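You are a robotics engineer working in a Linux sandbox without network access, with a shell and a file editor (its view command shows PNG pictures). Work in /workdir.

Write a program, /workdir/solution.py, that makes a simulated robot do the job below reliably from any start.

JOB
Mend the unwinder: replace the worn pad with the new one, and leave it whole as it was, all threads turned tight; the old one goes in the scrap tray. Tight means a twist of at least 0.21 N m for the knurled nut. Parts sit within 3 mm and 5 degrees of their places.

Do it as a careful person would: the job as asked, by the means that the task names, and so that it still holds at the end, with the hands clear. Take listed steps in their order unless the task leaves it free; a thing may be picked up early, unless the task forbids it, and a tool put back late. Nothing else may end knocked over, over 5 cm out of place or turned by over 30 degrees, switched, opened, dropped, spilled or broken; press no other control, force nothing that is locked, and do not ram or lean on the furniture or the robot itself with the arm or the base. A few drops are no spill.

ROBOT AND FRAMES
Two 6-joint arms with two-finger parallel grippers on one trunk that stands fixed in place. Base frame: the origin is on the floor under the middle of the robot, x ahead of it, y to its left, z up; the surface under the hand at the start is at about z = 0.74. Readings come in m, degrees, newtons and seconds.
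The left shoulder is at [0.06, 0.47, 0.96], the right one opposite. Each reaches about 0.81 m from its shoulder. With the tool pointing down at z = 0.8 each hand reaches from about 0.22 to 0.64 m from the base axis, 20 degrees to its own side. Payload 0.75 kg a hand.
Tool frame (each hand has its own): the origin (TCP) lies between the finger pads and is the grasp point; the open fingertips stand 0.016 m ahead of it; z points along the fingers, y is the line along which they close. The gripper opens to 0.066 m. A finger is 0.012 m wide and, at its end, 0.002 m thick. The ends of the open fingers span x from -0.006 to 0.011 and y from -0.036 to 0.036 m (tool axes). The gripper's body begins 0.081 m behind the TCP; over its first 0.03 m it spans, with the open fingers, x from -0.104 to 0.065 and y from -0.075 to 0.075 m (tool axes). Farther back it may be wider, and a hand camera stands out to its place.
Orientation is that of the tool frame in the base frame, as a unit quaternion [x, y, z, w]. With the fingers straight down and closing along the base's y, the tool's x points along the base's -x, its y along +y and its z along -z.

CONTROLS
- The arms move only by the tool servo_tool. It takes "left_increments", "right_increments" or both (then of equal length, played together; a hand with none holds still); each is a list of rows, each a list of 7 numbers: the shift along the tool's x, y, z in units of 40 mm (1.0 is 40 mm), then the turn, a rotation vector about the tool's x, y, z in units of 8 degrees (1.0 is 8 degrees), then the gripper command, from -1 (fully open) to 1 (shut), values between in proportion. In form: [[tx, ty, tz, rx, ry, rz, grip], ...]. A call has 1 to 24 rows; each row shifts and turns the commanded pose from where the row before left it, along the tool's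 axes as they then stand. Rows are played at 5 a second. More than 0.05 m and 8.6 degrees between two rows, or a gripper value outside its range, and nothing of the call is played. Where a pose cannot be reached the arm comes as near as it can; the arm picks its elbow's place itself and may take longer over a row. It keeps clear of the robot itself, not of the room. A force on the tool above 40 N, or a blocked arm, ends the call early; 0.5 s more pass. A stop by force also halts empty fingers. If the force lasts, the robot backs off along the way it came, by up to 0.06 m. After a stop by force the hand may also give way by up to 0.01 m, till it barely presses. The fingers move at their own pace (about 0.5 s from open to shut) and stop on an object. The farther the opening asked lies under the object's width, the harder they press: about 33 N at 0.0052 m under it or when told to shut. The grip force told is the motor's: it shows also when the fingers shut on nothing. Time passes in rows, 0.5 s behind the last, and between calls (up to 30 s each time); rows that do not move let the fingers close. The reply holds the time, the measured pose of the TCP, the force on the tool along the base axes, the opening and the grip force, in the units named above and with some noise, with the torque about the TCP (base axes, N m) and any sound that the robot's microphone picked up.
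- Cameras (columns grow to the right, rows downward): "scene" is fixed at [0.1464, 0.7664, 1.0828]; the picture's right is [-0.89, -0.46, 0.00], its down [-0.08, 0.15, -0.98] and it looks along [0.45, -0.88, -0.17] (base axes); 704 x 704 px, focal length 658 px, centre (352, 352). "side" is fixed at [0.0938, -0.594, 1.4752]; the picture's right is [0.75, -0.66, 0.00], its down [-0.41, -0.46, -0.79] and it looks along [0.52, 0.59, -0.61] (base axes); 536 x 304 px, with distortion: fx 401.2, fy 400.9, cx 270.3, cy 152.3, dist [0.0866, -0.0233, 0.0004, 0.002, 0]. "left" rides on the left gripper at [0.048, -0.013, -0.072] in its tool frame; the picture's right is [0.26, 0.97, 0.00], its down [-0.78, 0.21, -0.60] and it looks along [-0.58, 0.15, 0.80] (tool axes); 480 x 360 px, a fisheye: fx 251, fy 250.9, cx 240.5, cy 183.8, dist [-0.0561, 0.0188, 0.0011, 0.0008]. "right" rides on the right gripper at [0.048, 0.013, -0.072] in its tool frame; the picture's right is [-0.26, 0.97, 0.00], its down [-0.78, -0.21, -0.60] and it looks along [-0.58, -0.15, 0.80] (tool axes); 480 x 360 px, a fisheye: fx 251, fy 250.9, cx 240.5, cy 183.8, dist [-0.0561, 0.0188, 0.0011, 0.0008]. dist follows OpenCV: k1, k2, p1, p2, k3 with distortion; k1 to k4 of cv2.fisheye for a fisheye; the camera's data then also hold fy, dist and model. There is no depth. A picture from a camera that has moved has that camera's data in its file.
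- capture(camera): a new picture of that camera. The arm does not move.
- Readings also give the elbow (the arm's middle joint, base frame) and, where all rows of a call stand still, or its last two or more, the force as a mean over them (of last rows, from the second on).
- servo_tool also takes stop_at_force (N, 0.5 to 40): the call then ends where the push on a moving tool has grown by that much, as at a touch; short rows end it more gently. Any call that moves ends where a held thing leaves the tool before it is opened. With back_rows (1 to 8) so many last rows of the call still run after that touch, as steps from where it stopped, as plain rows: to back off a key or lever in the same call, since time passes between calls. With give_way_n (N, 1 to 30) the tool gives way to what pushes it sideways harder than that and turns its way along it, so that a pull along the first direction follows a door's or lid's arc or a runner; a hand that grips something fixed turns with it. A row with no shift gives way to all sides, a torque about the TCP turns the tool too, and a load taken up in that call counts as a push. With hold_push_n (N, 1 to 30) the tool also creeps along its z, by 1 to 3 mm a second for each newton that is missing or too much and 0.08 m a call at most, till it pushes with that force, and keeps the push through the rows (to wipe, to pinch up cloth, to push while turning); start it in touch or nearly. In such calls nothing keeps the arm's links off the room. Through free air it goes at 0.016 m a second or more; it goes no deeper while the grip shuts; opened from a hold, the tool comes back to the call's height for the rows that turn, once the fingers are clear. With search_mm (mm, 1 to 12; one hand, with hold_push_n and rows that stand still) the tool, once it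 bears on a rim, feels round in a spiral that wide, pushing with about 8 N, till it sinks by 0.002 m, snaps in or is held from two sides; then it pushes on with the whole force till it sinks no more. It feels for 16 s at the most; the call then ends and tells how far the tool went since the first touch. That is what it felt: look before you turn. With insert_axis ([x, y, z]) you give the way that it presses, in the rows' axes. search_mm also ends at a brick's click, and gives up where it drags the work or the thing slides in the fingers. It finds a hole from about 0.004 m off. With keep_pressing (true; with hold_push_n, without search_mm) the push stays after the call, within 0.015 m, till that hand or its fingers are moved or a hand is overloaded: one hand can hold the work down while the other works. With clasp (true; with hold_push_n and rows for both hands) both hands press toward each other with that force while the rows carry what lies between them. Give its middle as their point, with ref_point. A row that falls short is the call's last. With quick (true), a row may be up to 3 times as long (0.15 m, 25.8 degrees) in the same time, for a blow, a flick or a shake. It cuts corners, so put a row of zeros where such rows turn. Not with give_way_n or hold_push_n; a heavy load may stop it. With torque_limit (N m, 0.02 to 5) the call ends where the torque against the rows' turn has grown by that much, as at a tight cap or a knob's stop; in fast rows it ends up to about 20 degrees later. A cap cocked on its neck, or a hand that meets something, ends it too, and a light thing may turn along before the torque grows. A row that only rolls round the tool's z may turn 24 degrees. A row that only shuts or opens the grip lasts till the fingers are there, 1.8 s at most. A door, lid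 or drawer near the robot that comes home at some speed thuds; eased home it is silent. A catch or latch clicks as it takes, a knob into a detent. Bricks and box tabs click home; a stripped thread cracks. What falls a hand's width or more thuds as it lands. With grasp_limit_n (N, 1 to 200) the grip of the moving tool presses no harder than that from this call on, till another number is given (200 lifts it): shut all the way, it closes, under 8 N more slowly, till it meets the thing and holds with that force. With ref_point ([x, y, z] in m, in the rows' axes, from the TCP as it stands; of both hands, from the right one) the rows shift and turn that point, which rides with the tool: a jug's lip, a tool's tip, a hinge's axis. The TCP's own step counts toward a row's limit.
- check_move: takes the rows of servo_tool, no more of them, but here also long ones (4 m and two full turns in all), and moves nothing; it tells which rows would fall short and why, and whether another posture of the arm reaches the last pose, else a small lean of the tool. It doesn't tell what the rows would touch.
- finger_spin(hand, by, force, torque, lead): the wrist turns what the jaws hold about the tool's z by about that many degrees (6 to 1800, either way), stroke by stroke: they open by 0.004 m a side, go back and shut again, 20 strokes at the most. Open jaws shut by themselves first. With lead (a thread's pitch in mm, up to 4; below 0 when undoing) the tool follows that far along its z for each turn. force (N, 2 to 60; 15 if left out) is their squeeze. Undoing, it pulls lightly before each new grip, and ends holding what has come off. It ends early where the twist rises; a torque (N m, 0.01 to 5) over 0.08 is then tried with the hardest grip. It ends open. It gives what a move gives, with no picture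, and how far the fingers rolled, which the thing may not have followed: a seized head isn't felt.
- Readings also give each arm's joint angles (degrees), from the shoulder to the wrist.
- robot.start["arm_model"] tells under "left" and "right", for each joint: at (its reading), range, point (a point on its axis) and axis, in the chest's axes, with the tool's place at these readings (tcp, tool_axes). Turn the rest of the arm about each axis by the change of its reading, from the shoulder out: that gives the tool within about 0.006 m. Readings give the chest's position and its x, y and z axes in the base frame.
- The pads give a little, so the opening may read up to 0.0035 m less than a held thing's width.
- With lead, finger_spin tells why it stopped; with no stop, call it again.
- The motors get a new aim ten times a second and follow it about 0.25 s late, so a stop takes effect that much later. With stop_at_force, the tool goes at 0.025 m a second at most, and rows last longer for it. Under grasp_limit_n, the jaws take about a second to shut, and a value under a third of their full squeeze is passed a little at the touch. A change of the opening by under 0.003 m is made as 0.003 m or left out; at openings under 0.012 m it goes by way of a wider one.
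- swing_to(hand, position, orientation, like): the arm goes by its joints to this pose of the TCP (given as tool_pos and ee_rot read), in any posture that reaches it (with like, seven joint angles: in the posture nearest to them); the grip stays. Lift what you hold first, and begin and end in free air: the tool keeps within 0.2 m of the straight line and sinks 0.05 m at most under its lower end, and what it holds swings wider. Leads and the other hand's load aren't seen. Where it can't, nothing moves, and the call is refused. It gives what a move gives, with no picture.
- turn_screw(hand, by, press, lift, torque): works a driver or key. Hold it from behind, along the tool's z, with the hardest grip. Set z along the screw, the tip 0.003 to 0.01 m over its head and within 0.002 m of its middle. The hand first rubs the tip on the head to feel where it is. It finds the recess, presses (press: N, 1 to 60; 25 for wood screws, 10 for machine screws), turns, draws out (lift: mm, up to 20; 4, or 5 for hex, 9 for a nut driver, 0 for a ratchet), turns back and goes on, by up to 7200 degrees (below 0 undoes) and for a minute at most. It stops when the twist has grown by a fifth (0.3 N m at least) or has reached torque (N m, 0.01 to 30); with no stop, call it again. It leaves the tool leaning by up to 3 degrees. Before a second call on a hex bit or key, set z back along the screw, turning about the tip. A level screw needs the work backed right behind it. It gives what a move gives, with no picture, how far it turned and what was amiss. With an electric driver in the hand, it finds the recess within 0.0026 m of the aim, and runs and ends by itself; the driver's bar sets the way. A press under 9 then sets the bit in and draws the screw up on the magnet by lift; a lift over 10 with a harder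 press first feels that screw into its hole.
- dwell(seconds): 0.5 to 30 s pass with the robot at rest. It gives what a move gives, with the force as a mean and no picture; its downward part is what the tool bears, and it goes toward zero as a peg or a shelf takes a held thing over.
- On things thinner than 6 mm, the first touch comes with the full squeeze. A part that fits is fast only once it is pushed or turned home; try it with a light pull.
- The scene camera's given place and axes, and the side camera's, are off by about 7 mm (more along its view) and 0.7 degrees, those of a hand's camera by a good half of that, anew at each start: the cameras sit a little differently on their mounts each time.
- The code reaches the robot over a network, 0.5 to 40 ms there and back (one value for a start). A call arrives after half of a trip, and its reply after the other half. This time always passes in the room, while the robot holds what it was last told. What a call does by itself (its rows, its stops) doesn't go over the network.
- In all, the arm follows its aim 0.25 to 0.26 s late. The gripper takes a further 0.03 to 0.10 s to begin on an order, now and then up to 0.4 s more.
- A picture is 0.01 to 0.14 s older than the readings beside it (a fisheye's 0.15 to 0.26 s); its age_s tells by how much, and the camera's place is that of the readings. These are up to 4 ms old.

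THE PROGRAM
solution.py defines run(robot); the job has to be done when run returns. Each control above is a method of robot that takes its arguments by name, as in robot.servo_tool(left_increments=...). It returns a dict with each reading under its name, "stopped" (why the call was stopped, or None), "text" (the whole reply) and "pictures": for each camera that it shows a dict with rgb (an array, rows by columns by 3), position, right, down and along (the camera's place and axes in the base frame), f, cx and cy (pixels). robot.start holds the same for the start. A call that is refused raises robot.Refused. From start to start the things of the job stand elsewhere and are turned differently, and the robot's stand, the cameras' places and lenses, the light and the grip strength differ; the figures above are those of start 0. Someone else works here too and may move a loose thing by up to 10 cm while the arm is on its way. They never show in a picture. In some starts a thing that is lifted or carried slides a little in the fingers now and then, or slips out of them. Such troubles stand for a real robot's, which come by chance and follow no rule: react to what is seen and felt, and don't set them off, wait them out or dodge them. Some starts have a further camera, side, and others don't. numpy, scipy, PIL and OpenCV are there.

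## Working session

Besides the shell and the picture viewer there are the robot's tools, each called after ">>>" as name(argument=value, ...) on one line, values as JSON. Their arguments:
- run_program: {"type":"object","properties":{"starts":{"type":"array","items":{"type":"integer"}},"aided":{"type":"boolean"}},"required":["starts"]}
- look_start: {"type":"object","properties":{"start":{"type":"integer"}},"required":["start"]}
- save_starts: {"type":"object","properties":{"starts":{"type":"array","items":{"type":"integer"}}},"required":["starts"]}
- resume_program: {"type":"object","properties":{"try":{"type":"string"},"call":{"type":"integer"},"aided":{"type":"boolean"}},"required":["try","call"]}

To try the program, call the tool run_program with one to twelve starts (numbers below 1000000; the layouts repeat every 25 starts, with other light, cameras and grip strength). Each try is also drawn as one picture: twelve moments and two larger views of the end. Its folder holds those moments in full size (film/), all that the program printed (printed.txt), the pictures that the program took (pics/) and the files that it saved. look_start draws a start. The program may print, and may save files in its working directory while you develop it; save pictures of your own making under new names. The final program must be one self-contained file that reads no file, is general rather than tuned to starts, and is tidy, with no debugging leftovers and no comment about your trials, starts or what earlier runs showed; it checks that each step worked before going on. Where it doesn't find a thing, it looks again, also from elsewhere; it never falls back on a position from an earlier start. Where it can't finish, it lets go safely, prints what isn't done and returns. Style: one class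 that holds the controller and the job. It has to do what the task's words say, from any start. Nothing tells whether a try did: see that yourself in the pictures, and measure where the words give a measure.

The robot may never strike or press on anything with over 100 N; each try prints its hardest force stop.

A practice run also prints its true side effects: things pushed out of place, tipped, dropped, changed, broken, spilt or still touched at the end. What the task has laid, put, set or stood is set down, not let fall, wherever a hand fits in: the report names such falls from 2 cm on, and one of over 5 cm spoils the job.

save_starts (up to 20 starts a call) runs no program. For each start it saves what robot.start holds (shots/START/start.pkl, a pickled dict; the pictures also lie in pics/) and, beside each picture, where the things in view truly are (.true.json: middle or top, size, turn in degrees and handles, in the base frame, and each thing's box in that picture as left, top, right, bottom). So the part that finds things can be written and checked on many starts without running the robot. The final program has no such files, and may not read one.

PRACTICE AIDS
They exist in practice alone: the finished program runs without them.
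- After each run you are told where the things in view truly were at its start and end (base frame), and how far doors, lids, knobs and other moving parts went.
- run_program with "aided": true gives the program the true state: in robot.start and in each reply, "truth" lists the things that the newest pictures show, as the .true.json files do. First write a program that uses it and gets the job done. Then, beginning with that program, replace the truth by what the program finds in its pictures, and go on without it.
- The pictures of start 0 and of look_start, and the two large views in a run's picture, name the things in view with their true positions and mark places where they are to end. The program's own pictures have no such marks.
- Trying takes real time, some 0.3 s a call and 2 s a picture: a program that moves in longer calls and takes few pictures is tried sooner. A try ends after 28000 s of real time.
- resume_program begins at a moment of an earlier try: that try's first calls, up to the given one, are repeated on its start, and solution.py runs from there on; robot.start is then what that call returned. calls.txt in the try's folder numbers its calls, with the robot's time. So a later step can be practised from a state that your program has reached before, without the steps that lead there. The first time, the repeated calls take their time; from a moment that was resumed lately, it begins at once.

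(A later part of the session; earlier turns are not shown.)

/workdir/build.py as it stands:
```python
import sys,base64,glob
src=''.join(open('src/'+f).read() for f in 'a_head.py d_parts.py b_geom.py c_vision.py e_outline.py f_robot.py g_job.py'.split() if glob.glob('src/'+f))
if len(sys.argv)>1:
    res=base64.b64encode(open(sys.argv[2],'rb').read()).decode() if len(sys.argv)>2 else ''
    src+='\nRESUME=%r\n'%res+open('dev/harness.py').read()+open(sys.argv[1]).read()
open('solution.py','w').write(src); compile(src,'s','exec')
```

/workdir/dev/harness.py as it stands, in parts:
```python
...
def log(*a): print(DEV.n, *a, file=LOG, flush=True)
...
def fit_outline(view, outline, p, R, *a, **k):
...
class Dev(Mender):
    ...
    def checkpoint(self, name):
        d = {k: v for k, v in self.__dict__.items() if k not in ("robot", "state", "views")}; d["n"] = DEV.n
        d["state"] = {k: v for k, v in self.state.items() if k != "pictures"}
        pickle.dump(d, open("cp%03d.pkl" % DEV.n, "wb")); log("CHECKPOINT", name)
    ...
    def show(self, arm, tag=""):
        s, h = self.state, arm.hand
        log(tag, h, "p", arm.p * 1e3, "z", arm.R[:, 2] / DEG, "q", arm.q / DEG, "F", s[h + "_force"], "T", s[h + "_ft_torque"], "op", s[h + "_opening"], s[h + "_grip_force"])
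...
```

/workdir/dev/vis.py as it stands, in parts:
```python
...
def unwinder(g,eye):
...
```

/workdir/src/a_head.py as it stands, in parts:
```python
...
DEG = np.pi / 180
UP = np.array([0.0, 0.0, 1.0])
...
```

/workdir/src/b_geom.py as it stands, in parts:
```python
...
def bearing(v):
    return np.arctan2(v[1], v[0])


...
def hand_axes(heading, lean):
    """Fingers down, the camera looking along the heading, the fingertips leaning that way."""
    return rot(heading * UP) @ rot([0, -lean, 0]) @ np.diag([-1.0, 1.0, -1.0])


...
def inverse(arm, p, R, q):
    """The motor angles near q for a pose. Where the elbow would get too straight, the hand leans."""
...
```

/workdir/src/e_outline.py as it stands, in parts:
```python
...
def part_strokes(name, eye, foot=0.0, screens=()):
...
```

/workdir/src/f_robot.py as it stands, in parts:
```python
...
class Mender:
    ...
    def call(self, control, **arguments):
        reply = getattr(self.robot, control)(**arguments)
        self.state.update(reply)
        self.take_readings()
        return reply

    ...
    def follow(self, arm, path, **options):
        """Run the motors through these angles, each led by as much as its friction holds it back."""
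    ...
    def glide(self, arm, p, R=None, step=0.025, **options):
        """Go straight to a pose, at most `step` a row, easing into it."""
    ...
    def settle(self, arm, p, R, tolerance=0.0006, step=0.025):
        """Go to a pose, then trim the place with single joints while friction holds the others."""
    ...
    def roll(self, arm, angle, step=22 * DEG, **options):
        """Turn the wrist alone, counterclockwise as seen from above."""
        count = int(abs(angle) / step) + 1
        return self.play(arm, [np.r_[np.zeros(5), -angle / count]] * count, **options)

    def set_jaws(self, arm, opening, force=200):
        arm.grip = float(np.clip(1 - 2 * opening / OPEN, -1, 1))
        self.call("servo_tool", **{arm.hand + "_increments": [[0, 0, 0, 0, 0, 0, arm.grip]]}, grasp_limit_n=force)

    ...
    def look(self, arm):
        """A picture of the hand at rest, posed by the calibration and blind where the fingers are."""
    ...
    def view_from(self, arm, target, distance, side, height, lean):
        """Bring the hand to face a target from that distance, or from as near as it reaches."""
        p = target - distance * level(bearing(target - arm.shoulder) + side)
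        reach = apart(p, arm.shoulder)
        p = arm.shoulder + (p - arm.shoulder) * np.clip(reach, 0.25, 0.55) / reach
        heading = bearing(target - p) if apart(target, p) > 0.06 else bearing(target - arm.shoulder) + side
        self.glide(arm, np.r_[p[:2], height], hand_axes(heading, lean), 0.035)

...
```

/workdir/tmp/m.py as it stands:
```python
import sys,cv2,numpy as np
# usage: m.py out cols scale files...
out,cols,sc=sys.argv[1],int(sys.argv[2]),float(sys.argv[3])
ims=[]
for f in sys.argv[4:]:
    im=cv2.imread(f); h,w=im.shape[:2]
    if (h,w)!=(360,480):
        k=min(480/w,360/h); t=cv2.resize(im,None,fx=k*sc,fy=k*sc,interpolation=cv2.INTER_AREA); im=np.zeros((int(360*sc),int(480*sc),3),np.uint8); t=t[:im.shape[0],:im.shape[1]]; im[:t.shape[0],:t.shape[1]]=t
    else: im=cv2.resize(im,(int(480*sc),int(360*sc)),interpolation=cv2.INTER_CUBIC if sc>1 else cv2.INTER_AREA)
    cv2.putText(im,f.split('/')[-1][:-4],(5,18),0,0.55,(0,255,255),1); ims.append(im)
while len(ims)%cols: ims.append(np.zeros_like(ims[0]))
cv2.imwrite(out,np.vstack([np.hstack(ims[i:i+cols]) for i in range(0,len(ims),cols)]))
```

>>> resume_program(try="006_start8", call=33, aided=true)

```text
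start 8: the program ran to its end; ended at 177 s after 99 calls; force stops 0; side effects: none; picture: runs/008_start8/film.png
truly, at the start (base frame, m): new pad middle [0.39, 0.127, 0.745], turned 53.0 degrees; reel plate middle [0.483, 0.104, 0.794], turned -82.0 degrees; bonding tape reel middle [0.483, 0.104, 0.797], turned -82.0 degrees; reel cheek middle [0.483, 0.104, 0.816], turned -82.0 degrees; knurled nut middle [0.483, 0.104, 0.832], turned -82.0 degrees; scrap tray top [0.551, -0.24, 0.743], turned -82.0 degrees; scrap tray middle [0.551, -0.24, 0.751], turned -82.0 degrees
truly, at the end (base frame, m): new pad middle [0.39, 0.127, 0.745], turned 53.0 degrees; reel plate middle [0.483, 0.104, 0.794], turned -82.0 degrees; bonding tape reel middle [0.483, 0.104, 0.797], turned -82.0 degrees; reel cheek middle [0.483, 0.104, 0.816], turned -82.0 degrees; knurled nut middle [0.483, 0.104, 0.84], turned -150.0 degrees; scrap tray top [0.551, -0.24, 0.743], turned -82.0 degrees; leaflet middle [0.713, 0.162, 0.873], turned -91.0 degrees; scrap tray middle [0.551, -0.24, 0.751], turned -82.0 degrees
```

```bash
cd /workdir; sed -e 's/new pad.*knurled/knurled/' $(ls -d runs/* | tail -1)/log.txt | cut -c1-220
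```

```text
34 jaws left p [461.36 130.18 883.43] z [  5.27  -4.   -56.91] q [41.81 34.66 73.41 -2.99 65.21 -2.28] F [-8.6, 8.5, -1.1] T [-0.16, -0.12, 0.03] op 0.0422 0.0
35 glide l [485.95 107.66 868.  ] err [ 0.82 -1.6  -0.23] [-0.39 -0.07  0.22] dq [ -0.    13.98 -22.86   0.4   15.48   0.03] qerr [-0.02  0.18 -0.3   0.26 -0.19  0.15] F [-11.4, 11.0, -0.3]
39 settle True calls 5 err [-0.15 -0.13 -0.03] [0.05 0.5  0.19]
41 glide l [485.95 107.66 843.5 ] err [0.59 1.47 0.2 ] [-0.04 -0.21 -0.15] dq [ 0.08  1.27  3.09 -0.43 -4.28 -0.23] qerr [-0.12 -0.33  0.59 -0.11 -0.45 -0.24] F [0.9, -2.0, 3.2]
45 settle True calls 5 err [-0.35 -0.38 -1.02] [ 0.01 -0.27 -0.28]
46 jaws left p [484.47 108.08 840.87] z [ -0.12   0.28 -57.29] q [  41.93   49.99   53.27   -2.76   76.81 -152.36] F [-9.1, 8.8, 0.8] T [-0.06, -0.27, 0.07] op 0.0285 31.8
48 turned left p [486.33 106.88 841.6 ] z [  0.37  -0.05 -57.29] q [41.91 50.01 53.09 -2.81 76.47 -2.73] F [1.8, -0.5, -10.6] T [-0.14, -0.04, 0.0] op 0.0281 31.6
49 turned left p [485.36 108.52 842.56] z [ -0.05   0.35 -57.29] q [ 41.86  49.96  52.99  -2.81  77.11 147.27] F [-5.0, 4.2, -11.0] T [-0.22, -0.3, -0.04] op 0.0281 32.1
51   truth knurled nut [0.483, 0.104, 0.833] t0 y-146.0
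51   fit v051_0.jpg run n 43 share 0.98 p [485.49 107.03 826.09] moved [-0.46 -0.62 -0.6 ] [0.14 0.09 0.  ]
51 CHECKPOINT stroke
52 jaws left p [485.5  108.03 843.86] z [ -0.05   0.31 -57.29] q [ 41.88  49.97  52.71  -2.79  77.35 147.63] F [4.5, -2.3, -4.0] T [0.02, -0.02, 0.02] op 0.0422 0.1
53 back left p [486.91 107.72 844.95] z [  0.27   0.2  -57.29] q [  41.86   49.96   52.52   -2.96   77.23 -151.58] F [11.7, -11.0, -2.1] T [0.13, 0.14, 0.01] op 0.0422 0.0
59 settle True calls 6 err [ 0.14 -0.67  0.09] [-0.07 -0.43 -0.19]
60 jaws left p [486.35 107.3  845.27] z [  0.45  -0.02 -57.29] q [  41.92   49.64   53.08   -2.91   76.72 -152.25] F [0.0, -0.4, 0.6] T [0.03, -0.1, 0.0] op 0.0285 19.2
62 turned left p [485.04 108.15 845.75] z [  0.19   0.34 -57.29] q [41.96 49.63 53.01 -3.   77.32 -2.65] F [-2.2, 2.2, -8.3] T [-0.17, -0.3, -0.06] op 0.0285 19.1
63 turned left p [485.62 107.03 846.46] z [  0.31   0.04 -57.29] q [ 41.96  49.59  52.94  -2.82  77.06 147.5 ] F [-0.6, 2.0, -8.3] T [-0.04, -0.06, -0.01] op 0.0285 18.6
65   truth knurled nut [0.483, 0.104, 0.834] t0 y154.0
65   fit v065_0.jpg run n 45 share 0.96 p [485.36 107.16 827.05] moved [-0.59 -0.5  -0.84] [ 0.1   0.13 -0.  ]
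65 CHECKPOINT stroke
66 jaws left p [485.68 106.39 847.7 ] z [  0.35  -0.12 -57.29] q [ 41.97  49.51  52.86  -2.72  77.08 147.8 ] F [3.7, -3.7, -4.4] T [0.01, -0.09, 0.01] op 0.0425 0.1
67 back left p [487.11 106.15 851.45] z [  0.7   -0.23 -57.29] q [  41.95   49.33   52.47   -2.91   77.32 -151.71] F [4.4, -2.9, -4.1] T [-0.09, -0.17, -0.01] op 0.0425 0.0
68 glide l [485.95 107.66 846.39] err [-2.06  0.28 -1.97] [-0.02  0.16 -0.44] dq [-0.14  0.44  0.15  0.29  0.09 -0.52] qerr [ 0.07 -0.25  0.87  0.13 -0.51 -0.4 ] F [-0.2, -0.8, 3.0]
76 settle True calls 9 err [0.33 0.41 0.71] [-0.19 -0.19 -0.23]
77 jaws left p [485.89 107.88 847.  ] z [  0.1   -0.22 -57.3 ] q [  41.76   49.47   53.07   -2.5    77.04 -152.58] F [-0.8, 0.3, 2.3] T [0.07, -0.12, 0.0] op 0.0285 18.5
79 turned left p [485.41 107.96 847.6 ] z [  0.05  -0.12 -57.3 ] q [41.79 49.45 52.98 -2.53 77.34 -2.99] F [-1.5, 1.3, -10.8] T [-0.15, -0.08, -0.04] op 0.0285 19.1
80 turned left p [485.69 107.41 848.33] z [  0.09  -0.2  -57.3 ] q [ 41.81  49.44  52.87  -2.47  77.29 146.74] F [7.0, -5.3, -8.4] T [0.12, 0.08, -0.08] op 0.0285 19.2
82   truth knurled nut [0.483, 0.104, 0.835] t0 y93.0
82   fit v082_0.jpg run n 45 share 0.98 p [485.5  106.99 828.11] moved [-0.46 -0.67 -1.  ] [0.06 0.14 0.  ]
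82 CHECKPOINT stroke
83 jaws left p [485.78 107.59 848.33] z [  0.09  -0.18 -57.3 ] q [ 41.79  49.43  52.88  -2.48  77.3  146.91] F [4.1, -4.6, -3.6] T [-0.05, -0.01, -0.01] op 0.0425 0.1
84 back left p [487.52 107.67 851.2 ] z [  0.38  -0.28 -57.29] q [  41.72   49.35   52.47   -2.65   77.5  -152.22] F [13.3, -11.1, -2.0] T [0.18, 0.11, 0.03] op 0.0425 0.1
91 settle True calls 7 err [0.56 0.03 0.  ] [-0.26 -0.34 -0.41]
92 jaws left p [485.41 107.58 846.93] z [  0.15  -0.18 -57.3 ] q [  41.84   49.42   53.18   -2.57   76.97 -152.69] F [-2.5, 1.1, -0.3] T [-0.12, -0.25, -0.02] op 0.0285 19.0
94 turned left p [485.5  107.66 848.04] z [  0.13  -0.1  -57.3 ] q [41.84 49.45 52.9  -2.61 77.37 -3.04] F [-6.6, 5.7, -10.5] T [-0.23, -0.2, -0.06] op 0.0285 19.0
95 turned left p [485.59 107.69 848.42] z [  0.1   -0.08 -57.3 ] q [ 41.83  49.43  52.87  -2.58  77.37 147.12] F [7.9, -7.5, -0.6] T [-0.03, -0.09, -0.01] op 0.0285 19.5
97   truth knurled nut [0.483, 0.104, 0.836] t0 y32.0
97   fit v097_0.jpg run n 46 share 1.00 p [485.55 107.16 828.9 ] moved [-0.4 -0.5 -1.5] [0.13 0.03 0.  ]
97 CHECKPOINT stroke
98 jaws left p [485.01 108.04 849.1 ] z [ -0.02   0.02 -57.3 ] q [ 41.84  49.35  52.87  -2.57  77.6  147.43] F [3.0, -2.1, -5.7] T [-0.16, -0.15, -0.02] op 0.0425 0.0
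99 back left p [485.56 107.56 853.51] z [  0.17  -0.25 -57.29] q [  41.82   49.     52.68   -2.54   77.82 -152.35] F [5.1, -4.4, -2.8] T [0.09, 0.08, 0.01] op 0.0425 0.2
102 settle True calls 3 err [ 0.07 -0.69 -0.09] [-0.16 -0.14 -0.24]
103 jaws left p [488.2  107.11 850.72] z [  0.52  -0.52 -57.29] q [  41.69   49.37   52.53   -2.56   77.16 -152.46] F [11.7, -11.5, 0.3] T [0.12, 0.14, 0.0] op 0.0285 19.1
105 turned left p [484.18 109.27 851.3 ] z [ -0.25   0.2  -57.29] q [41.79 49.16 52.81 -2.58 78.23 -3.  ] F [9.9, -8.7, -0.1] T [0.27, 0.15, -0.05] op 0.0285 18.6
106 turned left p [486.16 105.49 851.81] z [  0.47  -0.61 -57.29] q [ 41.9   49.13  52.77  -2.4   77.14 146.78] F [1.5, -1.2, -6.4] T [0.04, -0.22, -0.05] op 0.0285 19.1
108   truth knurled nut [0.483, 0.104, 0.837] t0 y-29.0
108   fit v108_0.jpg run n 44 share 0.90 p [485.43 107.34 829.83] moved [-0.52 -0.31 -1.65] [ 0.15  0.13 -0.  ]
108 CHECKPOINT stroke
109 jaws left p [485.91 106.77 852.59] z [  0.29  -0.28 -57.29] q [ 41.87  49.15  52.58  -2.55  77.66 147.62] F [9.5, -7.9, -2.7] T [0.16, 0.1, 0.01] op 0.0425 0.0
110 back left p [486.13 106.73 854.43] z [  0.4   -0.32 -57.29] q [  41.88   49.01   52.5    -2.64   77.78 -152.31] F [-1.6, 0.5, -3.8] T [-0.09, -0.16, -0.02] op 0.0425 0.1
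113 settle True calls 3 err [-0.19  0.14 -0.57] [-0.2  -0.01 -0.17]
114 jaws left p [487.54 107.4  848.72] z [  0.46  -0.44 -57.29] q [  41.72   49.39   52.88   -2.58   76.89 -152.49] F [3.9, -3.3, -1.4] T [0.07, 0.06, 0.01] op 0.0285 18.5
116 turned left p [484.55 108.99 849.88] z [ -0.18   0.28 -57.29] q [41.82 49.36 52.7  -2.69 78.13 -3.05] F [-2.8, 1.8, -4.4] T [-0.17, -0.16, -0.08] op 0.0285 18.7
117 turned left p [485.98 106.05 850.74] z [  0.27  -0.33 -57.29] q [ 41.9   49.38  52.5   -2.48  77.49 147.14] F [0.5, -0.6, -9.1] T [-0.01, 0.08, 0.0] op 0.0285 18.8
119   truth knurled nut [0.483, 0.104, 0.839] t0 y-89.0
119   fit v119_0.jpg run n 45 share 0.94 p [485.35 107.07 831.2 ] moved [-0.6  -0.58 -1.99] [0.19 0.16 0.  ]
119 CHECKPOINT stroke
120 jaws left p [485.51 106.92 851.8 ] z [  0.09  -0.05 -57.3 ] q [ 41.9   49.38  52.3   -2.6   78.02 147.47] F [-1.1, 2.0, -3.4] T [-0.18, -0.09, -0.01] op 0.0425 0.1
121 back left p [487.1  107.2  853.34] z [  0.23  -0.34 -57.29] q [  41.73   49.3    52.14   -2.5    77.96 -152.18] F [2.6, -2.9, -3.1] T [-0.08, -0.12, -0.01] op 0.0425 0.1
124 settle True calls 3 err [-0.04  0.67 -0.99] [0.06 0.09 0.07]
125 jaws left p [485.7  107.54 851.23] z [ -0.01  -0.09 -57.3 ] q [  41.81   49.4    52.37   -2.54   77.98 -152.3 ] F [14.5, -14.1, 0.2] T [0.14, 0.19, 0.02] op 0.0285 18.2
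127 turned left p [485.93 107.63 851.9 ] z [  0.11  -0.04 -57.3 ] q [41.82 49.37 52.3  -2.64 78.11 -2.78] F [0.9, -2.2, -4.2] T [-0.16, -0.18, -0.01] op 0.0285 18.3
128 turned left p [485.76 107.67 852.42] z [  0.03  -0.01 -57.3 ] q [ 41.82  49.33  52.27  -2.58  78.17 147.19] F [6.9, -6.3, -2.0] T [-0.08, -0.04, -0.04] op 0.0285 18.4
130   truth knurled nut [0.483, 0.104, 0.84] t0 y-150.0
130   fit v130_0.jpg run n 45 share 0.98 p [485.74 107.14 832.08] moved [-0.21 -0.51 -2.31] [0.19 0.09 0.  ]
130 CHECKPOINT stroke
131 jaws left p [485.41 107.99 852.4 ] z [ -0.09   0.08 -57.3 ] q [ 41.82  49.34  52.26  -2.57  78.31 147.58] F [2.7, -2.2, -4.9] T [-0.2, -0.15, -0.06] op 0.0414 0.1
132 back left p [486.48 108.19 855.79] z [  0.07  -0.02 -57.3 ] q [  41.75   49.17   51.92   -2.65   78.64 -151.91] F [2.9, -2.5, -3.7] T [0.07, 0.03, 0.01] op 0.0414 0.1
```

```bash
cd /workdir; cat > dev/e7.py <<'E'
def run(robot):
    m=Dev(robot); w=m.worker
    c=m.unwinder[0]; h=bearing(c-w.shoulder); R=hand_axes(h,0)
    foot=0.8321
    for i in range(14):
        m.set_jaws(w,0.042)
        m.roll(w,-300*DEG)
        m.settle(w,np.r_[c[:2],foot+0.0185],hand_axes(h-150*DEG,0),0.001,step=0.008)
        m.set_jaws(w,0,20)
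        m.follow(w,[inverse(w,w.p+0.001*UP,w.R,w.q)])
        z0=w.p[2]
        m.roll(w,300*DEG); m.show(w,'turned'); foot+=0.00104
        z1=w.p[2]; q1=w.q; goal=inverse(w,w.p+0.006*UP,w.R,w.q)
        m.follow(w,[goal]); m.show(w,'pulled'); log('foot',foot,'rise',(z1-z0)*1e3,(w.p[2]-z1)*1e3)
        if w.p[2]-z1>0.004: break
        w.lead=goal+w.lead-w.q; m.follow(w,[w.q]); m.show(w,'relaxed')
        if i%3==2: m.look(w); m.checkpoint('s')
    m.look(w); m.checkpoint('off')
    m.glide(w,w.p+0.02*UP); m.roll(w,-150*DEG); v=m.look(w)
    fit_outline(v,lambda eye:part_strokes('nut',eye),w.p-0.0185*UP,np.eye(3),0.003,3*DEG); m.show(w)
    m.view_from(w,c,0.07,0,0.88,0); m.look(w); m.call('capture',camera='scene')
    m.checkpoint('off')
E
python3 build.py dev/e7.py runs/008_start8/cp130.pkl; tail -3 runs/008_start8/calls.txt
```

```text
130 173.0 s capture
131 174.0 s servo_tool
132 177.3 s servo_tool
```

>>> resume_program(try="008_start8", call=130, aided=true)

```text
start 8: the program ran to its end; ended at 402 s after 155 calls; force stops 0; side effects: reel nut is still touched; picture: runs/009_start8/film.png
truly, at the start (base frame, m): new pad middle [0.39, 0.127, 0.745], turned 53.0 degrees; reel plate middle [0.483, 0.104, 0.794], turned -82.0 degrees; bonding tape reel middle [0.483, 0.104, 0.797], turned -82.0 degrees; reel cheek middle [0.483, 0.104, 0.816], turned -82.0 degrees; knurled nut middle [0.483, 0.104, 0.832], turned -82.0 degrees; scrap tray top [0.551, -0.24, 0.743], turned -82.0 degrees; scrap tray middle [0.551, -0.24, 0.751], turned -82.0 degrees
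truly, at the end (base frame, m): new pad middle [0.39, 0.127, 0.745], turned 53.0 degrees; reel plate middle [0.483, 0.104, 0.794], turned -82.0 degrees; bonding tape reel middle [0.483, 0.104, 0.797], turned -82.0 degrees; reel cheek middle [0.483, 0.104, 0.816], turned -82.0 degrees; knurled nut middle [0.431, 0.15, 0.857], turned -146.0 degrees; scrap tray top [0.551, -0.24, 0.743], turned -82.0 degrees; leaflet middle [0.713, 0.162, 0.873], turned -91.0 degrees; scrap tray middle [0.551, -0.24, 0.751], turned -82.0 degrees
```

```bash
cd /workdir; sed -e 's/new pad.*knurled/knurled/' $(ls -d runs/* | tail -1)/log.txt | cut -c1-220
```

```text
131 jaws left p [485.14 107.87 852.5 ] z [ -0.11   0.09 -57.3 ] q [ 41.84  49.32  52.28  -2.57  78.33 147.6 ] F [2.7, -2.6, -4.4] T [-0.16, -0.16, 0.0] op 0.0414 0.1
134 settle True calls 2 err [-0.38 -0.11  1.72] [-0.06 -0.04 -0.13]
135 jaws left p [484.96 107.54 851.9 ] z [  0.08  -0.03 -57.3 ] q [  41.9    49.18   52.66   -2.65   77.88 -152.31] F [7.6, -8.2, 0.9] T [0.23, 0.08, 0.0] op 0.0289 18.9
137 turned left p [486.27 108.07 855.41] z [ -0.    -0.07 -57.3 ] q [ 41.73  49.18  51.97  -2.51  78.61 147.34] F [4.8, -4.6, -2.8] T [0.05, 0.1, -0.02] op 0.0285 17.9
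138 pulled left p [485.29 108.49 855.4 ] z [ -0.21   0.1  -57.3 ] q [ 41.77  49.16  52.01  -2.51  78.85 147.36] F [1.7, -1.8, -6.9] T [-0.1, -0.19, -0.03] op 0.0285 17.9
138 foot 0.83314 rise 3.5142673539483305 -0.013104954344589359
139 relaxed left p [485.7  107.73 855.63] z [ -0.1   -0.11 -57.3 ] q [ 41.77  49.16  51.96  -2.41  78.68 147.35] F [4.3, -2.7, 1.7] T [0.15, 0.17, -0.01] op 0.0285 17.7
140 jaws left p [485.61 108.11 853.92] z [ -0.09  -0.11 -57.3 ] q [ 41.74  49.16  52.3   -2.42  78.33 147.35] F [8.9, -6.3, 0.7] T [0.23, 0.13, -0.01] op 0.0414 0.0
143 settle True calls 2 err [ 0.74 -0.58  1.28] [-0.24 -0.1   0.02]
144 jaws left p [486.99 107.39 852.92] z [  0.1   -0.24 -57.3 ] q [  41.72   49.42   52.     -2.49   78.14 -152.3 ] F [14.8, -12.5, 0.8] T [0.12, 0.2, -0.02] op 0.0285 18.8
146 turned left p [485.82 106.81 855.12] z [  0.16  -0.11 -57.3 ] q [ 41.89  49.19  52.01  -2.59  78.41 147.31] F [-1.6, 2.1, -5.7] T [-0.17, -0.14, 0.02] op 0.0285 18.9
147 pulled left p [485.39 107.1  856.73] z [ -0.04   0.04 -57.3 ] q [ 41.89  49.2   51.69  -2.58  78.97 147.52] F [2.7, -2.2, -6.5] T [-0.16, -0.17, -0.01] op 0.0285 18.7
147 foot 0.83418 rise 1.89880615682414 1.610446685931688
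148 relaxed left p [485.64 106.41 856.45] z [  0.04  -0.21 -57.3 ] q [ 41.88  49.17  51.78  -2.43  78.67 147.82] F [-2.6, 3.8, -2.3] T [-0.13, -0.16, -0.02] op 0.0285 18.9
149 jaws left p [485.6  106.44 856.43] z [  0.02  -0.2  -57.3 ] q [ 41.88  49.18  51.77  -2.43  78.7  147.81] F [-0.8, 1.5, -0.7] T [-0.02, -0.11, -0.02] op 0.0425 0.0
151 settle True calls 1 err [ 0.13 -1.29  1.47] [-0.19 -0.04  0.13]
152 jaws left p [486.38 107.75 853.52] z [  0.01   0.   -57.3 ] q [  41.78   49.42   51.88   -2.63   78.49 -152.04] F [-3.1, 3.5, 2.9] T [-0.09, -0.2, 0.0] op 0.0285 17.4
154 turned left p [486.1  107.5  855.48] z [ -0.08   0.13 -57.3 ] q [ 41.83  49.43  51.49  -2.63  79.03 147.81] F [0.4, -0.8, -4.2] T [-0.16, -0.12, -0.01] op 0.0285 17.7
155 pulled left p [485.4  107.72 856.8 ] z [ -0.29   0.37 -57.29] q [ 41.87  49.48  51.13  -2.67  79.65 147.82] F [1.6, -2.2, -6.0] T [-0.22, -0.16, -0.03] op 0.0285 18.4
155 foot 0.8352200000000001 rise 1.294451239812755 1.317965889275463
156 relaxed left p [485.6  107.63 856.43] z [ -0.21   0.3  -57.29] q [ 41.87  49.45  51.26  -2.67  79.44 147.82] F [6.7, -6.2, 0.3] T [0.15, 0.17, -0.01] op 0.0285 18.1
158   truth knurled nut [0.483, 0.104, 0.843] t0 y32.0
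158 CHECKPOINT s
159 jaws left p [485.34 107.71 855.5 ] z [ -0.2    0.29 -57.29] q [ 41.88  49.42  51.5   -2.67  79.21 147.83] F [8.5, -7.4, 0.6] T [0.17, 0.14, 0.0] op 0.0425 0.0
161 settle True calls 1 err [-0.98 -0.16 -1.72] [0.28 0.43 0.01]
162 jaws left p [483.93 107.75 850.28] z [ -0.71   0.77 -57.29] q [  41.99   50.11   51.21   -2.75   79.52 -152.11] F [-11.3, 8.9, 0.8] T [-0.11, -0.24, 0.01] op 0.0289 18.8
164 turned left p [485.78 108.45 853.4 ] z [ -0.51   0.54 -57.29] q [ 41.79  49.88  51.02  -2.66  79.62 147.6 ] F [13.8, -11.8, -1.7] T [0.01, 0.08, 0.01] op 0.0285 18.7
165 pulled left p [485.02 109.06 855.19] z [ -0.72   0.76 -57.29] q [ 41.8   49.82  50.81  -2.69  80.22 147.73] F [8.3, -6.2, -5.8] T [-0.17, -0.17, 0.04] op 0.0285 18.6
165 foot 0.8362600000000001 rise 3.0975534256458825 1.796732554066871
166 relaxed left p [485.16 108.92 855.72] z [ -0.64   0.64 -57.29] q [ 41.79  49.71  50.92  -2.65  80.08 147.72] F [8.0, -6.1, 0.9] T [0.18, 0.15, 0.0] op 0.0285 18.5
167 jaws left p [484.85 109.13 855.71] z [ -0.7    0.74 -57.29] q [ 41.81  49.71  50.92  -2.69  80.19 147.74] F [0.3, 0.7, -0.3] T [-0.2, -0.08, -0.04] op 0.0414 0.0
169 settle True calls 1 err [ 0.13 -0.63  0.98] [0.2  0.3  0.01]
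170 jaws left p [486.97 107.42 855.62] z [ -0.18   0.15 -57.3 ] q [  41.77   49.72   50.9    -2.62   79.41 -152.18] F [8.8, -6.8, 3.0] T [0.21, 0.19, 0.01] op 0.0285 18.4
172 servo_tool {} stopped stopped in row 5 (left hand): the held thing left the tool; the commanded pose is now the measured one | clock: 235.3 / left joints allow a turn about the tool's z of: [110.0, -230.0] / stopped 
172 turned left p [496.47 123.6  857.32] z [ -0.44   0.99 -57.29] q [ 40.04  49.57  50.87  -3.16  80.4  -56.45] F [-0.5, -0.2, -0.1] T [0.2, 0.09, 0.03] op 0.0 25.5
173 pulled left p [495.31 124.47 857.22] z [ -0.81   1.21 -57.28] q [ 40.02  49.58  50.86  -3.09  80.81 -56.48] F [-3.1, 1.9, -3.4] T [-0.06, -0.2, 0.0] op 0.0 25.2
173 foot 0.8373000000000002 rise 1.7019605944454952 -0.10001469679243868
174 relaxed left p [496.13 125.36 854.52] z [ -0.93   1.3  -57.27] q [ 39.9   49.9   50.79  -3.1   80.71 -56.45] F [-7.1, 5.6, 1.7] T [-0.11, -0.18, 0.0] op 0.0 24.3
175 jaws left p [496.11 126.06 851.32] z [ -1.11   1.46 -57.27] q [ 39.85  50.19  50.86  -3.11  80.58 -56.7 ] F [4.1, -4.3, 2.0] T [0.05, 0.15, 0.02] op 0.0425 0.1
177 glide l [485.95 107.66 855.8 ] err [22.31 26.86 -2.66] [ 0.74 -0.86  4.19] dq [ 3.97 -0.98  0.88  1.14 -1.31 22.67] qerr [-3.18  0.14  0.26 -1.18 -0.59  1.24] F [20.8, 0.1, -3.3]
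178 servo_tool {} stopped stopped in row 7 (left hand): the arm was blocked (hand on something outside); the commanded pose is now the measured one | clock: 243.8 / left joints allow a turn about the tool's z of: [20.0, 
178 glide l [485.95 107.66 855.8 ] err [22.54 27.19 -1.97] [ 0.67 -0.84  4.55] dq [ 3.18 -0.14 -0.26  1.18  0.59 -1.24] qerr [-3.24  0.07  0.25 -1.11 -0.55  1.53] F [-1.0, 0.6, 1.3]
179 glide l [485.95 107.66 855.8 ] err [22.39 26.78 -1.85] [ 0.7  -0.78  4.27] dq [ 3.24 -0.07 -0.25  1.11  0.55 -1.53] qerr [-3.21  0.17  0.05 -1.09 -0.38  1.27] F [8.3, 2.6, -2.4]
180 glide l [485.95 107.66 855.8 ] err [22.3  26.35 -1.85] [ 0.64 -0.82  4.09] dq [ 3.21 -0.17 -0.05  1.09  0.38 -1.27] qerr [-3.17  0.15  0.07 -1.07 -0.45  1.12] F [9.4, 9.8, -4.2]
181 servo_tool {} stopped stopped in row 6 (left hand): the arm was blocked (hand on something outside); the commanded pose is now the measured one | clock: 249.3 / left joints allow a turn about the tool's z of: [20.0, 
181 glide l [485.95 107.66 855.8 ] err [22.67 26.33 -1.54] [ 0.31 -1.14  4.12] dq [ 3.17 -0.15 -0.07  1.07  0.45 -1.12] qerr [-3.21 -0.22  0.73 -1.02 -1.19  1.11] F [6.6, -6.0, 1.0]
182 glide l [485.95 107.66 855.8 ] err [22.09 26.23 -1.05] [ 0.72 -0.67  3.76] dq [ 3.21  0.22 -0.73  1.02  1.19 -1.11] qerr [-3.16  0.24 -0.24 -1.04 -0.06  0.79] F [-6.2, 13.2, 2.0]
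183 glide l [485.95 107.66 855.8 ] err [21.28 20.21 -1.01] [ 0.01 -1.29  3.53] dq [ 3.16 -0.24  0.24  1.04  0.06 -0.79] qerr [-2.68  0.17 -0.11 -0.88 -1.05  1.02] F [24.9, -5.1, -2.7]
184 servo_tool {} stopped stopped in row 6 (left hand): the arm was blocked (hand on something outside); the commanded pose is now the measured one | clock: 254.7 / left joints allow a turn about the tool's z of: [20.0, 
184 glide l [485.95 107.66 855.8 ] err [20.89 20.65 -0.39] [-0.13 -1.32  4.36] dq [ 2.68 -0.17  0.11  0.88  1.05 -1.02] qerr [-2.72 -0.12  0.32 -0.79 -1.29  1.8 ] F [-0.9, 0.6, -0.3]
185 glide l [485.95 107.66 855.8 ] err [20.62 20.    0.79] [ 0.22 -1.03  3.7 ] dq [ 2.72  0.12 -0.32  0.79  1.29 -1.8 ] qerr [-2.62  0.3  -0.71 -0.87 -0.23  1.24] F [-1.1, 7.7, -3.5]
186 glide l [485.95 107.66 855.8 ] err [20.37 20.04  0.75] [ 0.06 -1.39  3.62] dq [ 2.62 -0.3   0.71  0.87  0.23 -1.24] qerr [-2.57 -0.14  0.14 -0.99 -1.03  1.24] F [26.0, -6.8, 1.2]
186 settle False calls 10 err [20.37 20.04  0.75] [ 0.06 -1.39  3.62]
187 jaws left p [497.54 123.27 856.47] z [  0.56   0.44 -57.29] q [  40.07   48.77   52.56   -3.35   78.31 -153.26] F [15.0, -0.7, 4.0] T [0.0, -0.29, 0.0] op 0.0 3.6
189 turned left p [496.31 122.56 861.32] z [  0.79   0.76 -57.29] q [ 40.34  48.37  52.37  -3.71  78.92 146.48] F [10.8, 1.2, -0.5] T [0.29, -0.01, 0.03] op 0.0 4.2
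190 pulled left p [466.85  91.04 864.37] z [ -0.63   0.09 -57.29] q [ 44.26  48.37  51.78  -2.19  80.17 146.79] F [-5.4, 2.2, -2.8] T [0.0, -0.26, -0.01] op 0.0 4.7
190 foot 0.8383400000000002 rise 4.74393264546813 3.0498958330047454
191 relaxed left p [434.13  58.9  862.6 ] z [ -1.64  -0.82 -57.27] q [ 48.48  48.41  52.06  -0.72  79.85 147.  ] F [-1.5, 1.0, 0.2] T [-0.08, -0.14, -0.02] op 0.0 4.8
193   truth knurled nut [0.483, 0.104, 0.84] t0 y-79.0
193 CHECKPOINT s
194 jaws left p [434.27  59.84 862.8 ] z [ -1.81  -0.8  -57.26] q [ 48.37  48.36  52.11  -0.61  79.99 147.02] F [-6.0, 6.3, -0.3] T [-0.13, -0.19, -0.03] op 0.0418 0.1
196 glide l [485.95 107.66 856.84] err [-27.5  -28.98   0.14] [-0.82  0.79 -2.38] dq [-6.55  0.57  0.26 -1.81 -1.79  0.6 ] qerr [ 3.69 -0.19  0.34  1.2  -0.12  1.09] F [-16.8, 4.7, 9.2]
197 glide l [485.95 107.66 856.84] err [-26.69 -29.38   0.29] [-0.64  1.31 -2.75] dq [-3.69  0.19 -0.34 -1.2   0.12 -1.09] qerr [ 3.58  0.54 -1.07  1.43  1.06  0.59] F [-28.6, 3.8, 7.7]
198 servo_tool {} stopped stopped in row 1 (left hand): the arm was blocked (hand on something outside); the commanded pose is now the measured one | clock: 276.8 / left joints allow a turn about the tool's z of: [20.0, 
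198 glide l [485.95 107.66 856.84] err [-26.78 -30.88   0.19] [-0.76  1.18 -2.88] dq [-3.58 -0.54  1.07 -1.43 -1.06 -0.59] qerr [ 3.7   0.65 -1.26  1.42  0.97  0.58] F [4.7, -6.3, 1.3]
199 glide l [485.95 107.66 856.84] err [-27.33 -29.51   0.09] [-0.99  0.85 -3.2 ] dq [-3.7  -0.65  1.26 -1.42 -0.97 -0.58] qerr [ 3.65 -0.12  0.22  1.38 -0.14  0.2 ] F [-1.0, -9.9, 2.6]
200 glide l [485.95 107.66 856.84] err [-27.91 -27.73   0.45] [-0.42  1.42 -3.03] dq [-3.65  0.12 -0.22 -1.38  0.14 -0.2 ] qerr [ 3.58  0.19 -0.44  1.33  1.01  0.32] F [-19.1, -4.1, -0.7]
201 servo_tool {} stopped stopped in row 4 (left hand): the arm was blocked (hand on something outside); the commanded pose is now the measured one | clock: 282.4 / left joints allow a turn about the tool's z of: [20.0, 
201 glide l [485.95 107.66 856.84] err [-28.26 -29.13   0.17] [-0.53  1.26 -2.77] dq [-3.58 -0.19  0.44 -1.33 -1.01 -0.32] qerr [ 3.71  0.21 -0.43  1.31  0.78  0.72] F [6.3, -6.0, 0.9]
202 glide l [485.95 107.66 856.84] err [-27.9  -28.29   0.27] [-0.8   1.22 -2.4 ] dq [-3.71 -0.21  0.43 -1.31 -0.78 -0.72] qerr [ 3.57 -0.1   0.15  1.49  0.31  0.9 ] F [0.7, -13.2, 6.6]
203 glide l [485.95 107.66 856.84] err [-27.92 -27.8    0.36] [-0.55  1.4  -2.89] dq [-3.57  0.1  -0.15 -1.49 -0.31 -0.9 ] qerr [ 3.56  0.1  -0.25  1.42  0.81  0.42] F [-25.4, 2.5, 7.0]
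204 servo_tool {} stopped stopped in row 4 (left hand): the arm was blocked (hand on something outside); the commanded pose is now the measured one | clock: 287.8 / left joints allow a turn about the tool's z of: [20.0, 
204 glide l [485.95 107.66 856.84] err [-28.4  -28.91  -0.03] [-0.61  1.39 -3.  ] dq [-3.56 -0.1   0.25 -1.42 -0.81 -0.42] qerr [ 3.66  0.2  -0.37  1.46  0.78  0.4 ] F [6.3, -6.1, 1.4]
205 glide l [485.95 107.66 856.84] err [-28.53 -27.59   0.09] [-0.66  1.24 -2.52] dq [-3.66 -0.2   0.37 -1.46 -0.78 -0.4 ] qerr [ 3.59 -0.24  0.45  1.4   0.26  0.81] F [-4.8, -7.3, 2.3]
205 settle False calls 10 err [-28.53 -27.59   0.09] [-0.66  1.24 -2.52]
206 jaws left p [471.6   93.23 858.8 ] z [ -0.51  -0.32 -57.29] q [  43.69   48.88   51.88   -2.01   79.2  -152.09] F [-13.1, 5.6, -1.4] T [-0.1, 0.09, 0.01] op 0.0 0.0
208 turned left p [474.21  95.94 861.44] z [ -0.8   -0.47 -57.29] q [ 43.19  48.87  51.39  -1.64  79.82 147.63] F [-8.0, 3.5, -4.2] T [-0.09, -0.16, 0.02] op 0.0 0.2
209 pulled left p [473.84  96.46 861.52] z [ -0.9   -0.32 -57.29] q [ 43.19  48.88  51.36  -1.69  80.02 147.81] F [0.9, -5.5, -5.3] T [-0.18, -0.08, -0.03] op 0.0 0.1
209 foot 0.8393800000000002 rise 2.207436273558905 0.08201601959223481
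210 relaxed left p [473.81  96.58 861.53] z [ -0.9   -0.3  -57.29] q [ 43.19  48.85  51.41  -1.7   80.01 147.99] F [-7.8, 2.0, 2.3] T [-0.05, 0.0, 0.0] op 0.0 0.0
211 jaws left p [464.16  84.18 861.5 ] z [ -0.91  -0.84 -57.28] q [ 44.65  48.86  51.41  -1.27  79.62 148.03] F [2.2, -9.8, 2.7] T [0.03, 0.28, -0.05] op 0.0414 0.1
214 glide l [485.95 107.66 857.88] err [-0.23 -0.92  0.38] [-0.01 -0.42  0.06] dq [ 0.1  -0.67  0.05 -0.19 -0.33 -0.28] qerr [ 0.18 -0.22  0.35 -0.28 -0.45  0.3 ] F [7.0, -5.8, -3.4]
214 settle True calls 2 err [-0.23 -0.92  0.38] [-0.01 -0.42  0.06]
215 jaws left p [486.11 107.64 858.57] z [  0.51   0.01 -57.29] q [  41.93   48.74   52.2    -2.98   78.48 -152.33] F [5.7, -4.5, -0.2] T [0.21, 0.05, -0.05] op 0.0289 18.2
217 turned left p [485.87 107.72 860.92] z [  0.16  -0.13 -57.3 ] q [ 41.81  48.71  51.8   -2.58  79.09 147.74] F [6.7, -7.4, -2.1] T [0.21, 0.23, 0.01] op 0.0285 16.5
218 pulled left p [485.75 107.79 864.32] z [  0.25  -0.17 -57.3 ] q [ 41.82  48.41  51.71  -2.6   79.39 147.84] F [1.1, -0.8, -6.2] T [-0.13, -0.17, -0.06] op 0.0285 17.2
218 foot 0.8404200000000003 rise 1.2180393655498722 3.3983236213492862
219 relaxed left p [486.14 107.22 864.7 ] z [  0.43  -0.19 -57.29] q [ 41.88  48.42  51.61  -2.71  79.32 148.  ] F [6.0, -6.0, 2.8] T [0.17, 0.25, 0.04] op 0.0285 16.7
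220 jaws left p [486.06 107.2  864.71] z [  0.39  -0.23 -57.29] q [ 41.86  48.42  51.62  -2.66  79.32 147.99] F [-5.5, 4.8, -1.6] T [-0.1, -0.17, -0.02] op 0.0425 0.1
222 glide l [485.95 107.66 858.92] err [-0.91  0.92 -0.83] [ 0.31  0.22 -0.49] dq [-0.12  0.61 -0.16 -0.02  0.31 -0.55] qerr [ 0.02  0.05  0.07 -0.1   0.25 -0.45] F [-12.3, 11.4, -0.4]
223 settle True calls 2 err [-0.04  0.29  0.08] [ 0.12  0.04 -0.48]
224 jaws left p [487.25 107.67 859.1 ] z [  0.19  -0.17 -57.3 ] q [  41.73   49.08   51.46   -2.61   79.02 -152.68] F [-7.2, 6.2, 0.7] T [-0.07, -0.21, 0.0] op 0.0285 19.1
226 turned left p [486.08 105.71 861.11] z [  0.2   -0.14 -57.3 ] q [ 41.96  49.07  51.08  -2.6   79.41 147.09] F [9.0, -7.9, -1.6] T [0.1, 0.11, -0.01] op 0.0285 18.6
227 pulled left p [485.65 106.49 861.61] z [  0.03   0.07 -57.3 ] q [ 41.94  49.08  50.97  -2.65  79.78 147.49] F [3.0, -2.4, -7.6] T [-0.17, -0.2, -0.03] op 0.0285 18.6
227 foot 0.8414600000000003 rise 0.3913032409963435 0.49903135450390934
228 relaxed left p [485.95 106.91 861.2 ] z [  0.03   0.06 -57.3 ] q [ 41.89  49.07  51.06  -2.64  79.68 147.59] F [8.6, -8.3, 0.6] T [0.19, 0.06, -0.03] op 0.0285 19.2
230   truth knurled nut [0.483, 0.104, 0.842] t0 y-175.0
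230 CHECKPOINT s
231 jaws left p [485.95 106.92 861.11] z [  0.02   0.05 -57.3 ] q [ 41.89  49.08  51.06  -2.63  79.68 147.82] F [6.3, -5.1, 0.2] T [0.05, -0.01, 0.02] op 0.0425 0.1
232 settle True calls 0 err [-0.09 -0.74  1.15] [0.02 0.01 0.4 ]
233 jaws left p [486.64 107.44 861.1 ] z [  0.05  -0.03 -57.3 ] q [  41.79   49.08   51.06   -2.63   79.61 -152.17] F [10.3, -9.7, 3.0] T [0.15, 0.16, 0.03] op 0.0285 18.6
235 turned left p [485.34 106.99 861.88] z [  0.05   0.28 -57.3 ] q [ 41.99  49.03  51.01  -2.83  79.91 147.75] F [7.3, -6.9, -3.0] T [0.07, 0.13, 0.01] op 0.0285 18.9
236 pulled left p [485.12 107.07 863.6 ] z [ -0.09   0.34 -57.29] q [ 41.98  49.02  50.69  -2.78  80.38 147.92] F [2.2, -3.1, -6.9] T [-0.21, -0.19, -0.05] op 0.0285 18.6
236 foot 0.8425000000000004 rise 0.28170669499982814 1.7149421673323673
237 relaxed left p [485.54 106.9  863.8 ] z [ -0.03   0.21 -57.3 ] q [ 41.94  49.01  50.68  -2.72  80.28 148.12] F [6.1, -4.8, 0.2] T [0.02, 0.05, -0.02] op 0.0285 18.7
238 jaws left p [485.91 106.93 863.88] z [  0.03   0.17 -57.3 ] q [ 41.92  49.    50.67  -2.73  80.21 148.11] F [7.0, -7.5, 0.7] T [0.18, 0.15, 0.02] op 0.0425 0.1
241 settle True calls 2 err [-1.02  0.51 -1.33] [0.5  0.31 0.16]
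242 jaws left p [485.95 107.13 860.61] z [ -0.18   0.14 -57.3 ] q [  41.85   49.29   50.75   -2.6    79.98 -151.99] F [3.9, -3.2, 2.5] T [0.12, 0.01, 0.0] op 0.0285 19.0
244 turned left p [485.97 107.46 861.7 ] z [ -0.13   0.24 -57.3 ] q [ 41.86  49.19  50.73  -2.67  80.14 148.03] F [9.8, -8.8, -2.6] T [-0.01, -0.05, -0.02] op 0.0285 18.6
245 pulled left p [485.1  108.06 864.58] z [ -0.36   0.48 -57.29] q [ 41.88  49.08  50.39  -2.71  80.92 148.03] F [1.2, -1.7, -6.6] T [-0.12, -0.16, -0.04] op 0.0285 18.9
245 foot 0.8435400000000004 rise 1.0795408346786495 2.885024135742764
246 relaxed left p [485.14 107.92 864.71] z [ -0.38   0.38 -57.29] q [ 41.86  49.06  50.39  -2.62  80.89 148.01] F [6.8, -6.0, 0.6] T [0.12, 0.08, 0.01] op 0.0285 18.8
247 jaws left p [485.05 107.91 864.71] z [ -0.39   0.39 -57.29] q [ 41.86  49.06  50.4   -2.62  80.89 148.01] F [5.3, -4.1, 0.5] T [0.12, 0.06, 0.01] op 0.0425 0.0
249 settle True calls 1 err [-0.    0.09  1.64] [0.3  0.1  0.38]
250 jaws left p [486.73 107.5  864.51] z [  0.02   0.06 -57.3 ] q [  41.8    48.99   50.56   -2.69   80.27 -151.81] F [-1.7, 2.4, -1.0] T [-0.09, -0.15, 0.02] op 0.0 1.3
252 turned left p [486.74 107.65 868.3 ] z [ -0.06   0.26 -57.3 ] q [ 41.81  48.97  49.88  -2.73  81.17 147.98] F [4.2, -3.4, -2.2] T [-0.02, 0.06, 0.02] op 0.0 0.1
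253 pulled left p [485.88 108.36 869.32] z [ -0.32   0.45 -57.29] q [ 41.8   48.92  49.77  -2.71  81.64 148.01] F [1.3, -1.8, -4.9] T [-0.13, -0.18, -0.05] op 0.0 1.0
253 foot 0.8445800000000004 rise 3.292226475171578 1.0160050480645388
254 relaxed left p [486.45 107.18 868.93] z [ -0.12   0.09 -57.3 ] q [ 41.81  48.9   49.88  -2.56  81.17 148.  ] F [1.5, -1.2, -0.6] T [-0.16, -0.1, 0.02] op 0.0 0.7
256   truth knurled nut [0.483, 0.104, 0.84] t0 y66.0
256 CHECKPOINT s
257 jaws left p [485.92 108.04 869.12] z [ -0.29   0.3  -57.29] q [ 41.79  48.89  49.87  -2.61  81.46 148.  ] F [2.0, -1.4, 1.1] T [0.18, 0.16, 0.03] op 0.0422 0.2
260 settle True calls 2 err [-0.44  0.61 -1.21] [0.59 0.51 0.29]
261 jaws left p [485.43 106.18 864.22] z [ -0.31   0.39 -57.29] q [  42.     49.44   49.78   -2.72   81.07 -151.88] F [12.9, -11.9, -1.8] T [0.13, 0.16, 0.04] op 0.0 0.0
263 turned left p [486.31 106.23 867.  ] z [ -0.12   0.16 -57.3 ] q [ 41.91  49.18  49.73  -2.62  81.08 147.8 ] F [14.8, -12.7, -2.4] T [0.13, 0.11, 0.03] op 0.0 0.0
264 pulled left p [485.13 107.31 870.2 ] z [ -0.34   0.35 -57.29] q [ 41.91  48.87  49.7   -2.62  81.72 147.84] F [4.7, -4.1, -5.1] T [-0.13, -0.18, -0.02] op 0.0 0.0
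264 foot 0.8456200000000005 rise 2.803420616614094 3.1951139102974757
265 relaxed left p [484.36 107.78 869.03] z [ -0.5    0.45 -57.29] q [ 41.91  48.85  49.96  -2.59  81.66 148.1 ] F [8.1, -8.0, 1.1] T [0.14, 0.17, -0.01] op 0.0 0.1
266 jaws left p [484.37 107.77 869.  ] z [ -0.5    0.46 -57.29] q [ 41.91  48.87  49.94  -2.6   81.68 148.1 ] F [2.7, -2.6, -1.2] T [-0.03, -0.13, -0.01] op 0.0418 0.1
268 glide l [485.95 107.66 864.12] err [-0.49 -1.22 -1.34] [-0.27  0.06 -0.26] dq [-0.06 -0.05  1.18  0.2  -2.03 -0.7 ] qerr [ 0.04  0.06  0.14  0.26 -0.33 -0.26] F [6.0, -7.0, 1.8]
270 settle True calls 3 err [ 0.01  0.34 -1.36] [-0.15  0.18 -0.35]
271 jaws left p [485.44 107.31 863.15] z [ -0.09  -0.06 -57.3 ] q [  41.84   48.82   51.16   -2.51   79.85 -152.66] F [-4.4, 4.3, -0.3] T [-0.09, -0.15, 0.01] op 0.0285 18.5
273 turned left p [485.66 107.52 864.72] z [ -0.14  -0.09 -57.3 ] q [ 41.78  48.76  50.97  -2.4   80.12 147.05] F [6.3, -5.5, -0.6] T [0.14, 0.13, 0.03] op 0.0285 19.0
274 pulled left p [485.1  108.1  866.73] z [ -0.24   0.   -57.3 ] q [ 41.77  48.57  50.94  -2.41  80.48 147.09] F [2.5, -1.3, -6.0] T [-0.19, -0.15, -0.07] op 0.0285 18.8
274 foot 0.8466600000000005 rise -0.09185547242696046 2.0084561265798495
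275 relaxed left p [484.88 107.6  864.34] z [ -0.16  -0.2  -57.3 ] q [ 41.79  48.54  51.46  -2.3   79.8  147.64] F [9.3, -8.8, 0.0] T [0.15, 0.1, -0.01] op 0.0285 18.4
277   truth knurled nut [0.483, 0.103, 0.842] t3 y4.0
277 CHECKPOINT off
278 glide l [484.89 107.69 884.34] err [-0.55  0.76 -2.19] [ 0.25  0.31 -0.06] dq [ 0.   -0.86 -2.23 -0.    3.1   0.02] qerr [-0.03  0.22  0.01  0.01  0.17 -0.09] F [1.5, -2.2, -5.9]
281   truth knurled nut [0.482, 0.104, 0.865] t3 y-146.0
281   fit v281_0.jpg run n 5 share 0.11 p [482.72 106.55 867.82] moved [-2.64 -1.14 -0.92] [ 0.41 -1.13  0.  ]
281  left p [485.35 107.69 887.24] z [ -0.06  -0.18 -57.3 ] q [41.78 47.65 48.72 -2.41 83.45 -2.4 ] F [3.4, -3.2, -5.0] T [-0.12, -0.16, 0.01] op 0.0285 18.9
282 glide l [432.63 153.01 880.  ] err [ 0.34  0.19 -0.6 ] [ 0.08  0.07 -0.02] dq [  0.03 -15.48  29.47  -0.18 -13.92   0.16] qerr [-0.04  0.14 -0.12 -0.02  0.09 -0.05] F [9.9, -9.9, -2.6]
284   truth knurled nut [0.431, 0.15, 0.857] t3 y-146.0
285 CHECKPOINT off
```

```bash
cd /workdir; ls runs/009_start8/pics runs/009_start8 | grep -v json; python3 tmp/m.py tmp/a.png 2 1.5 $(ls runs/009_start8/pics/*left.png | tail -4)
```

```text
runs/009_start8:
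calls.txt
cp158.pkl
cp193.pkl
cp230.pkl
cp256.pkl
cp277.pkl
cp285.pkl
film
film.png
log.txt
pics
printed.txt
solution.py
v281_0.jpg
views.pkl

runs/009_start8/pics:
159_left.png
190_left.png
229_left.png
270_left.png
298_left.png
321_left.png
325_left.png
328_left.png
329_scene.png
```

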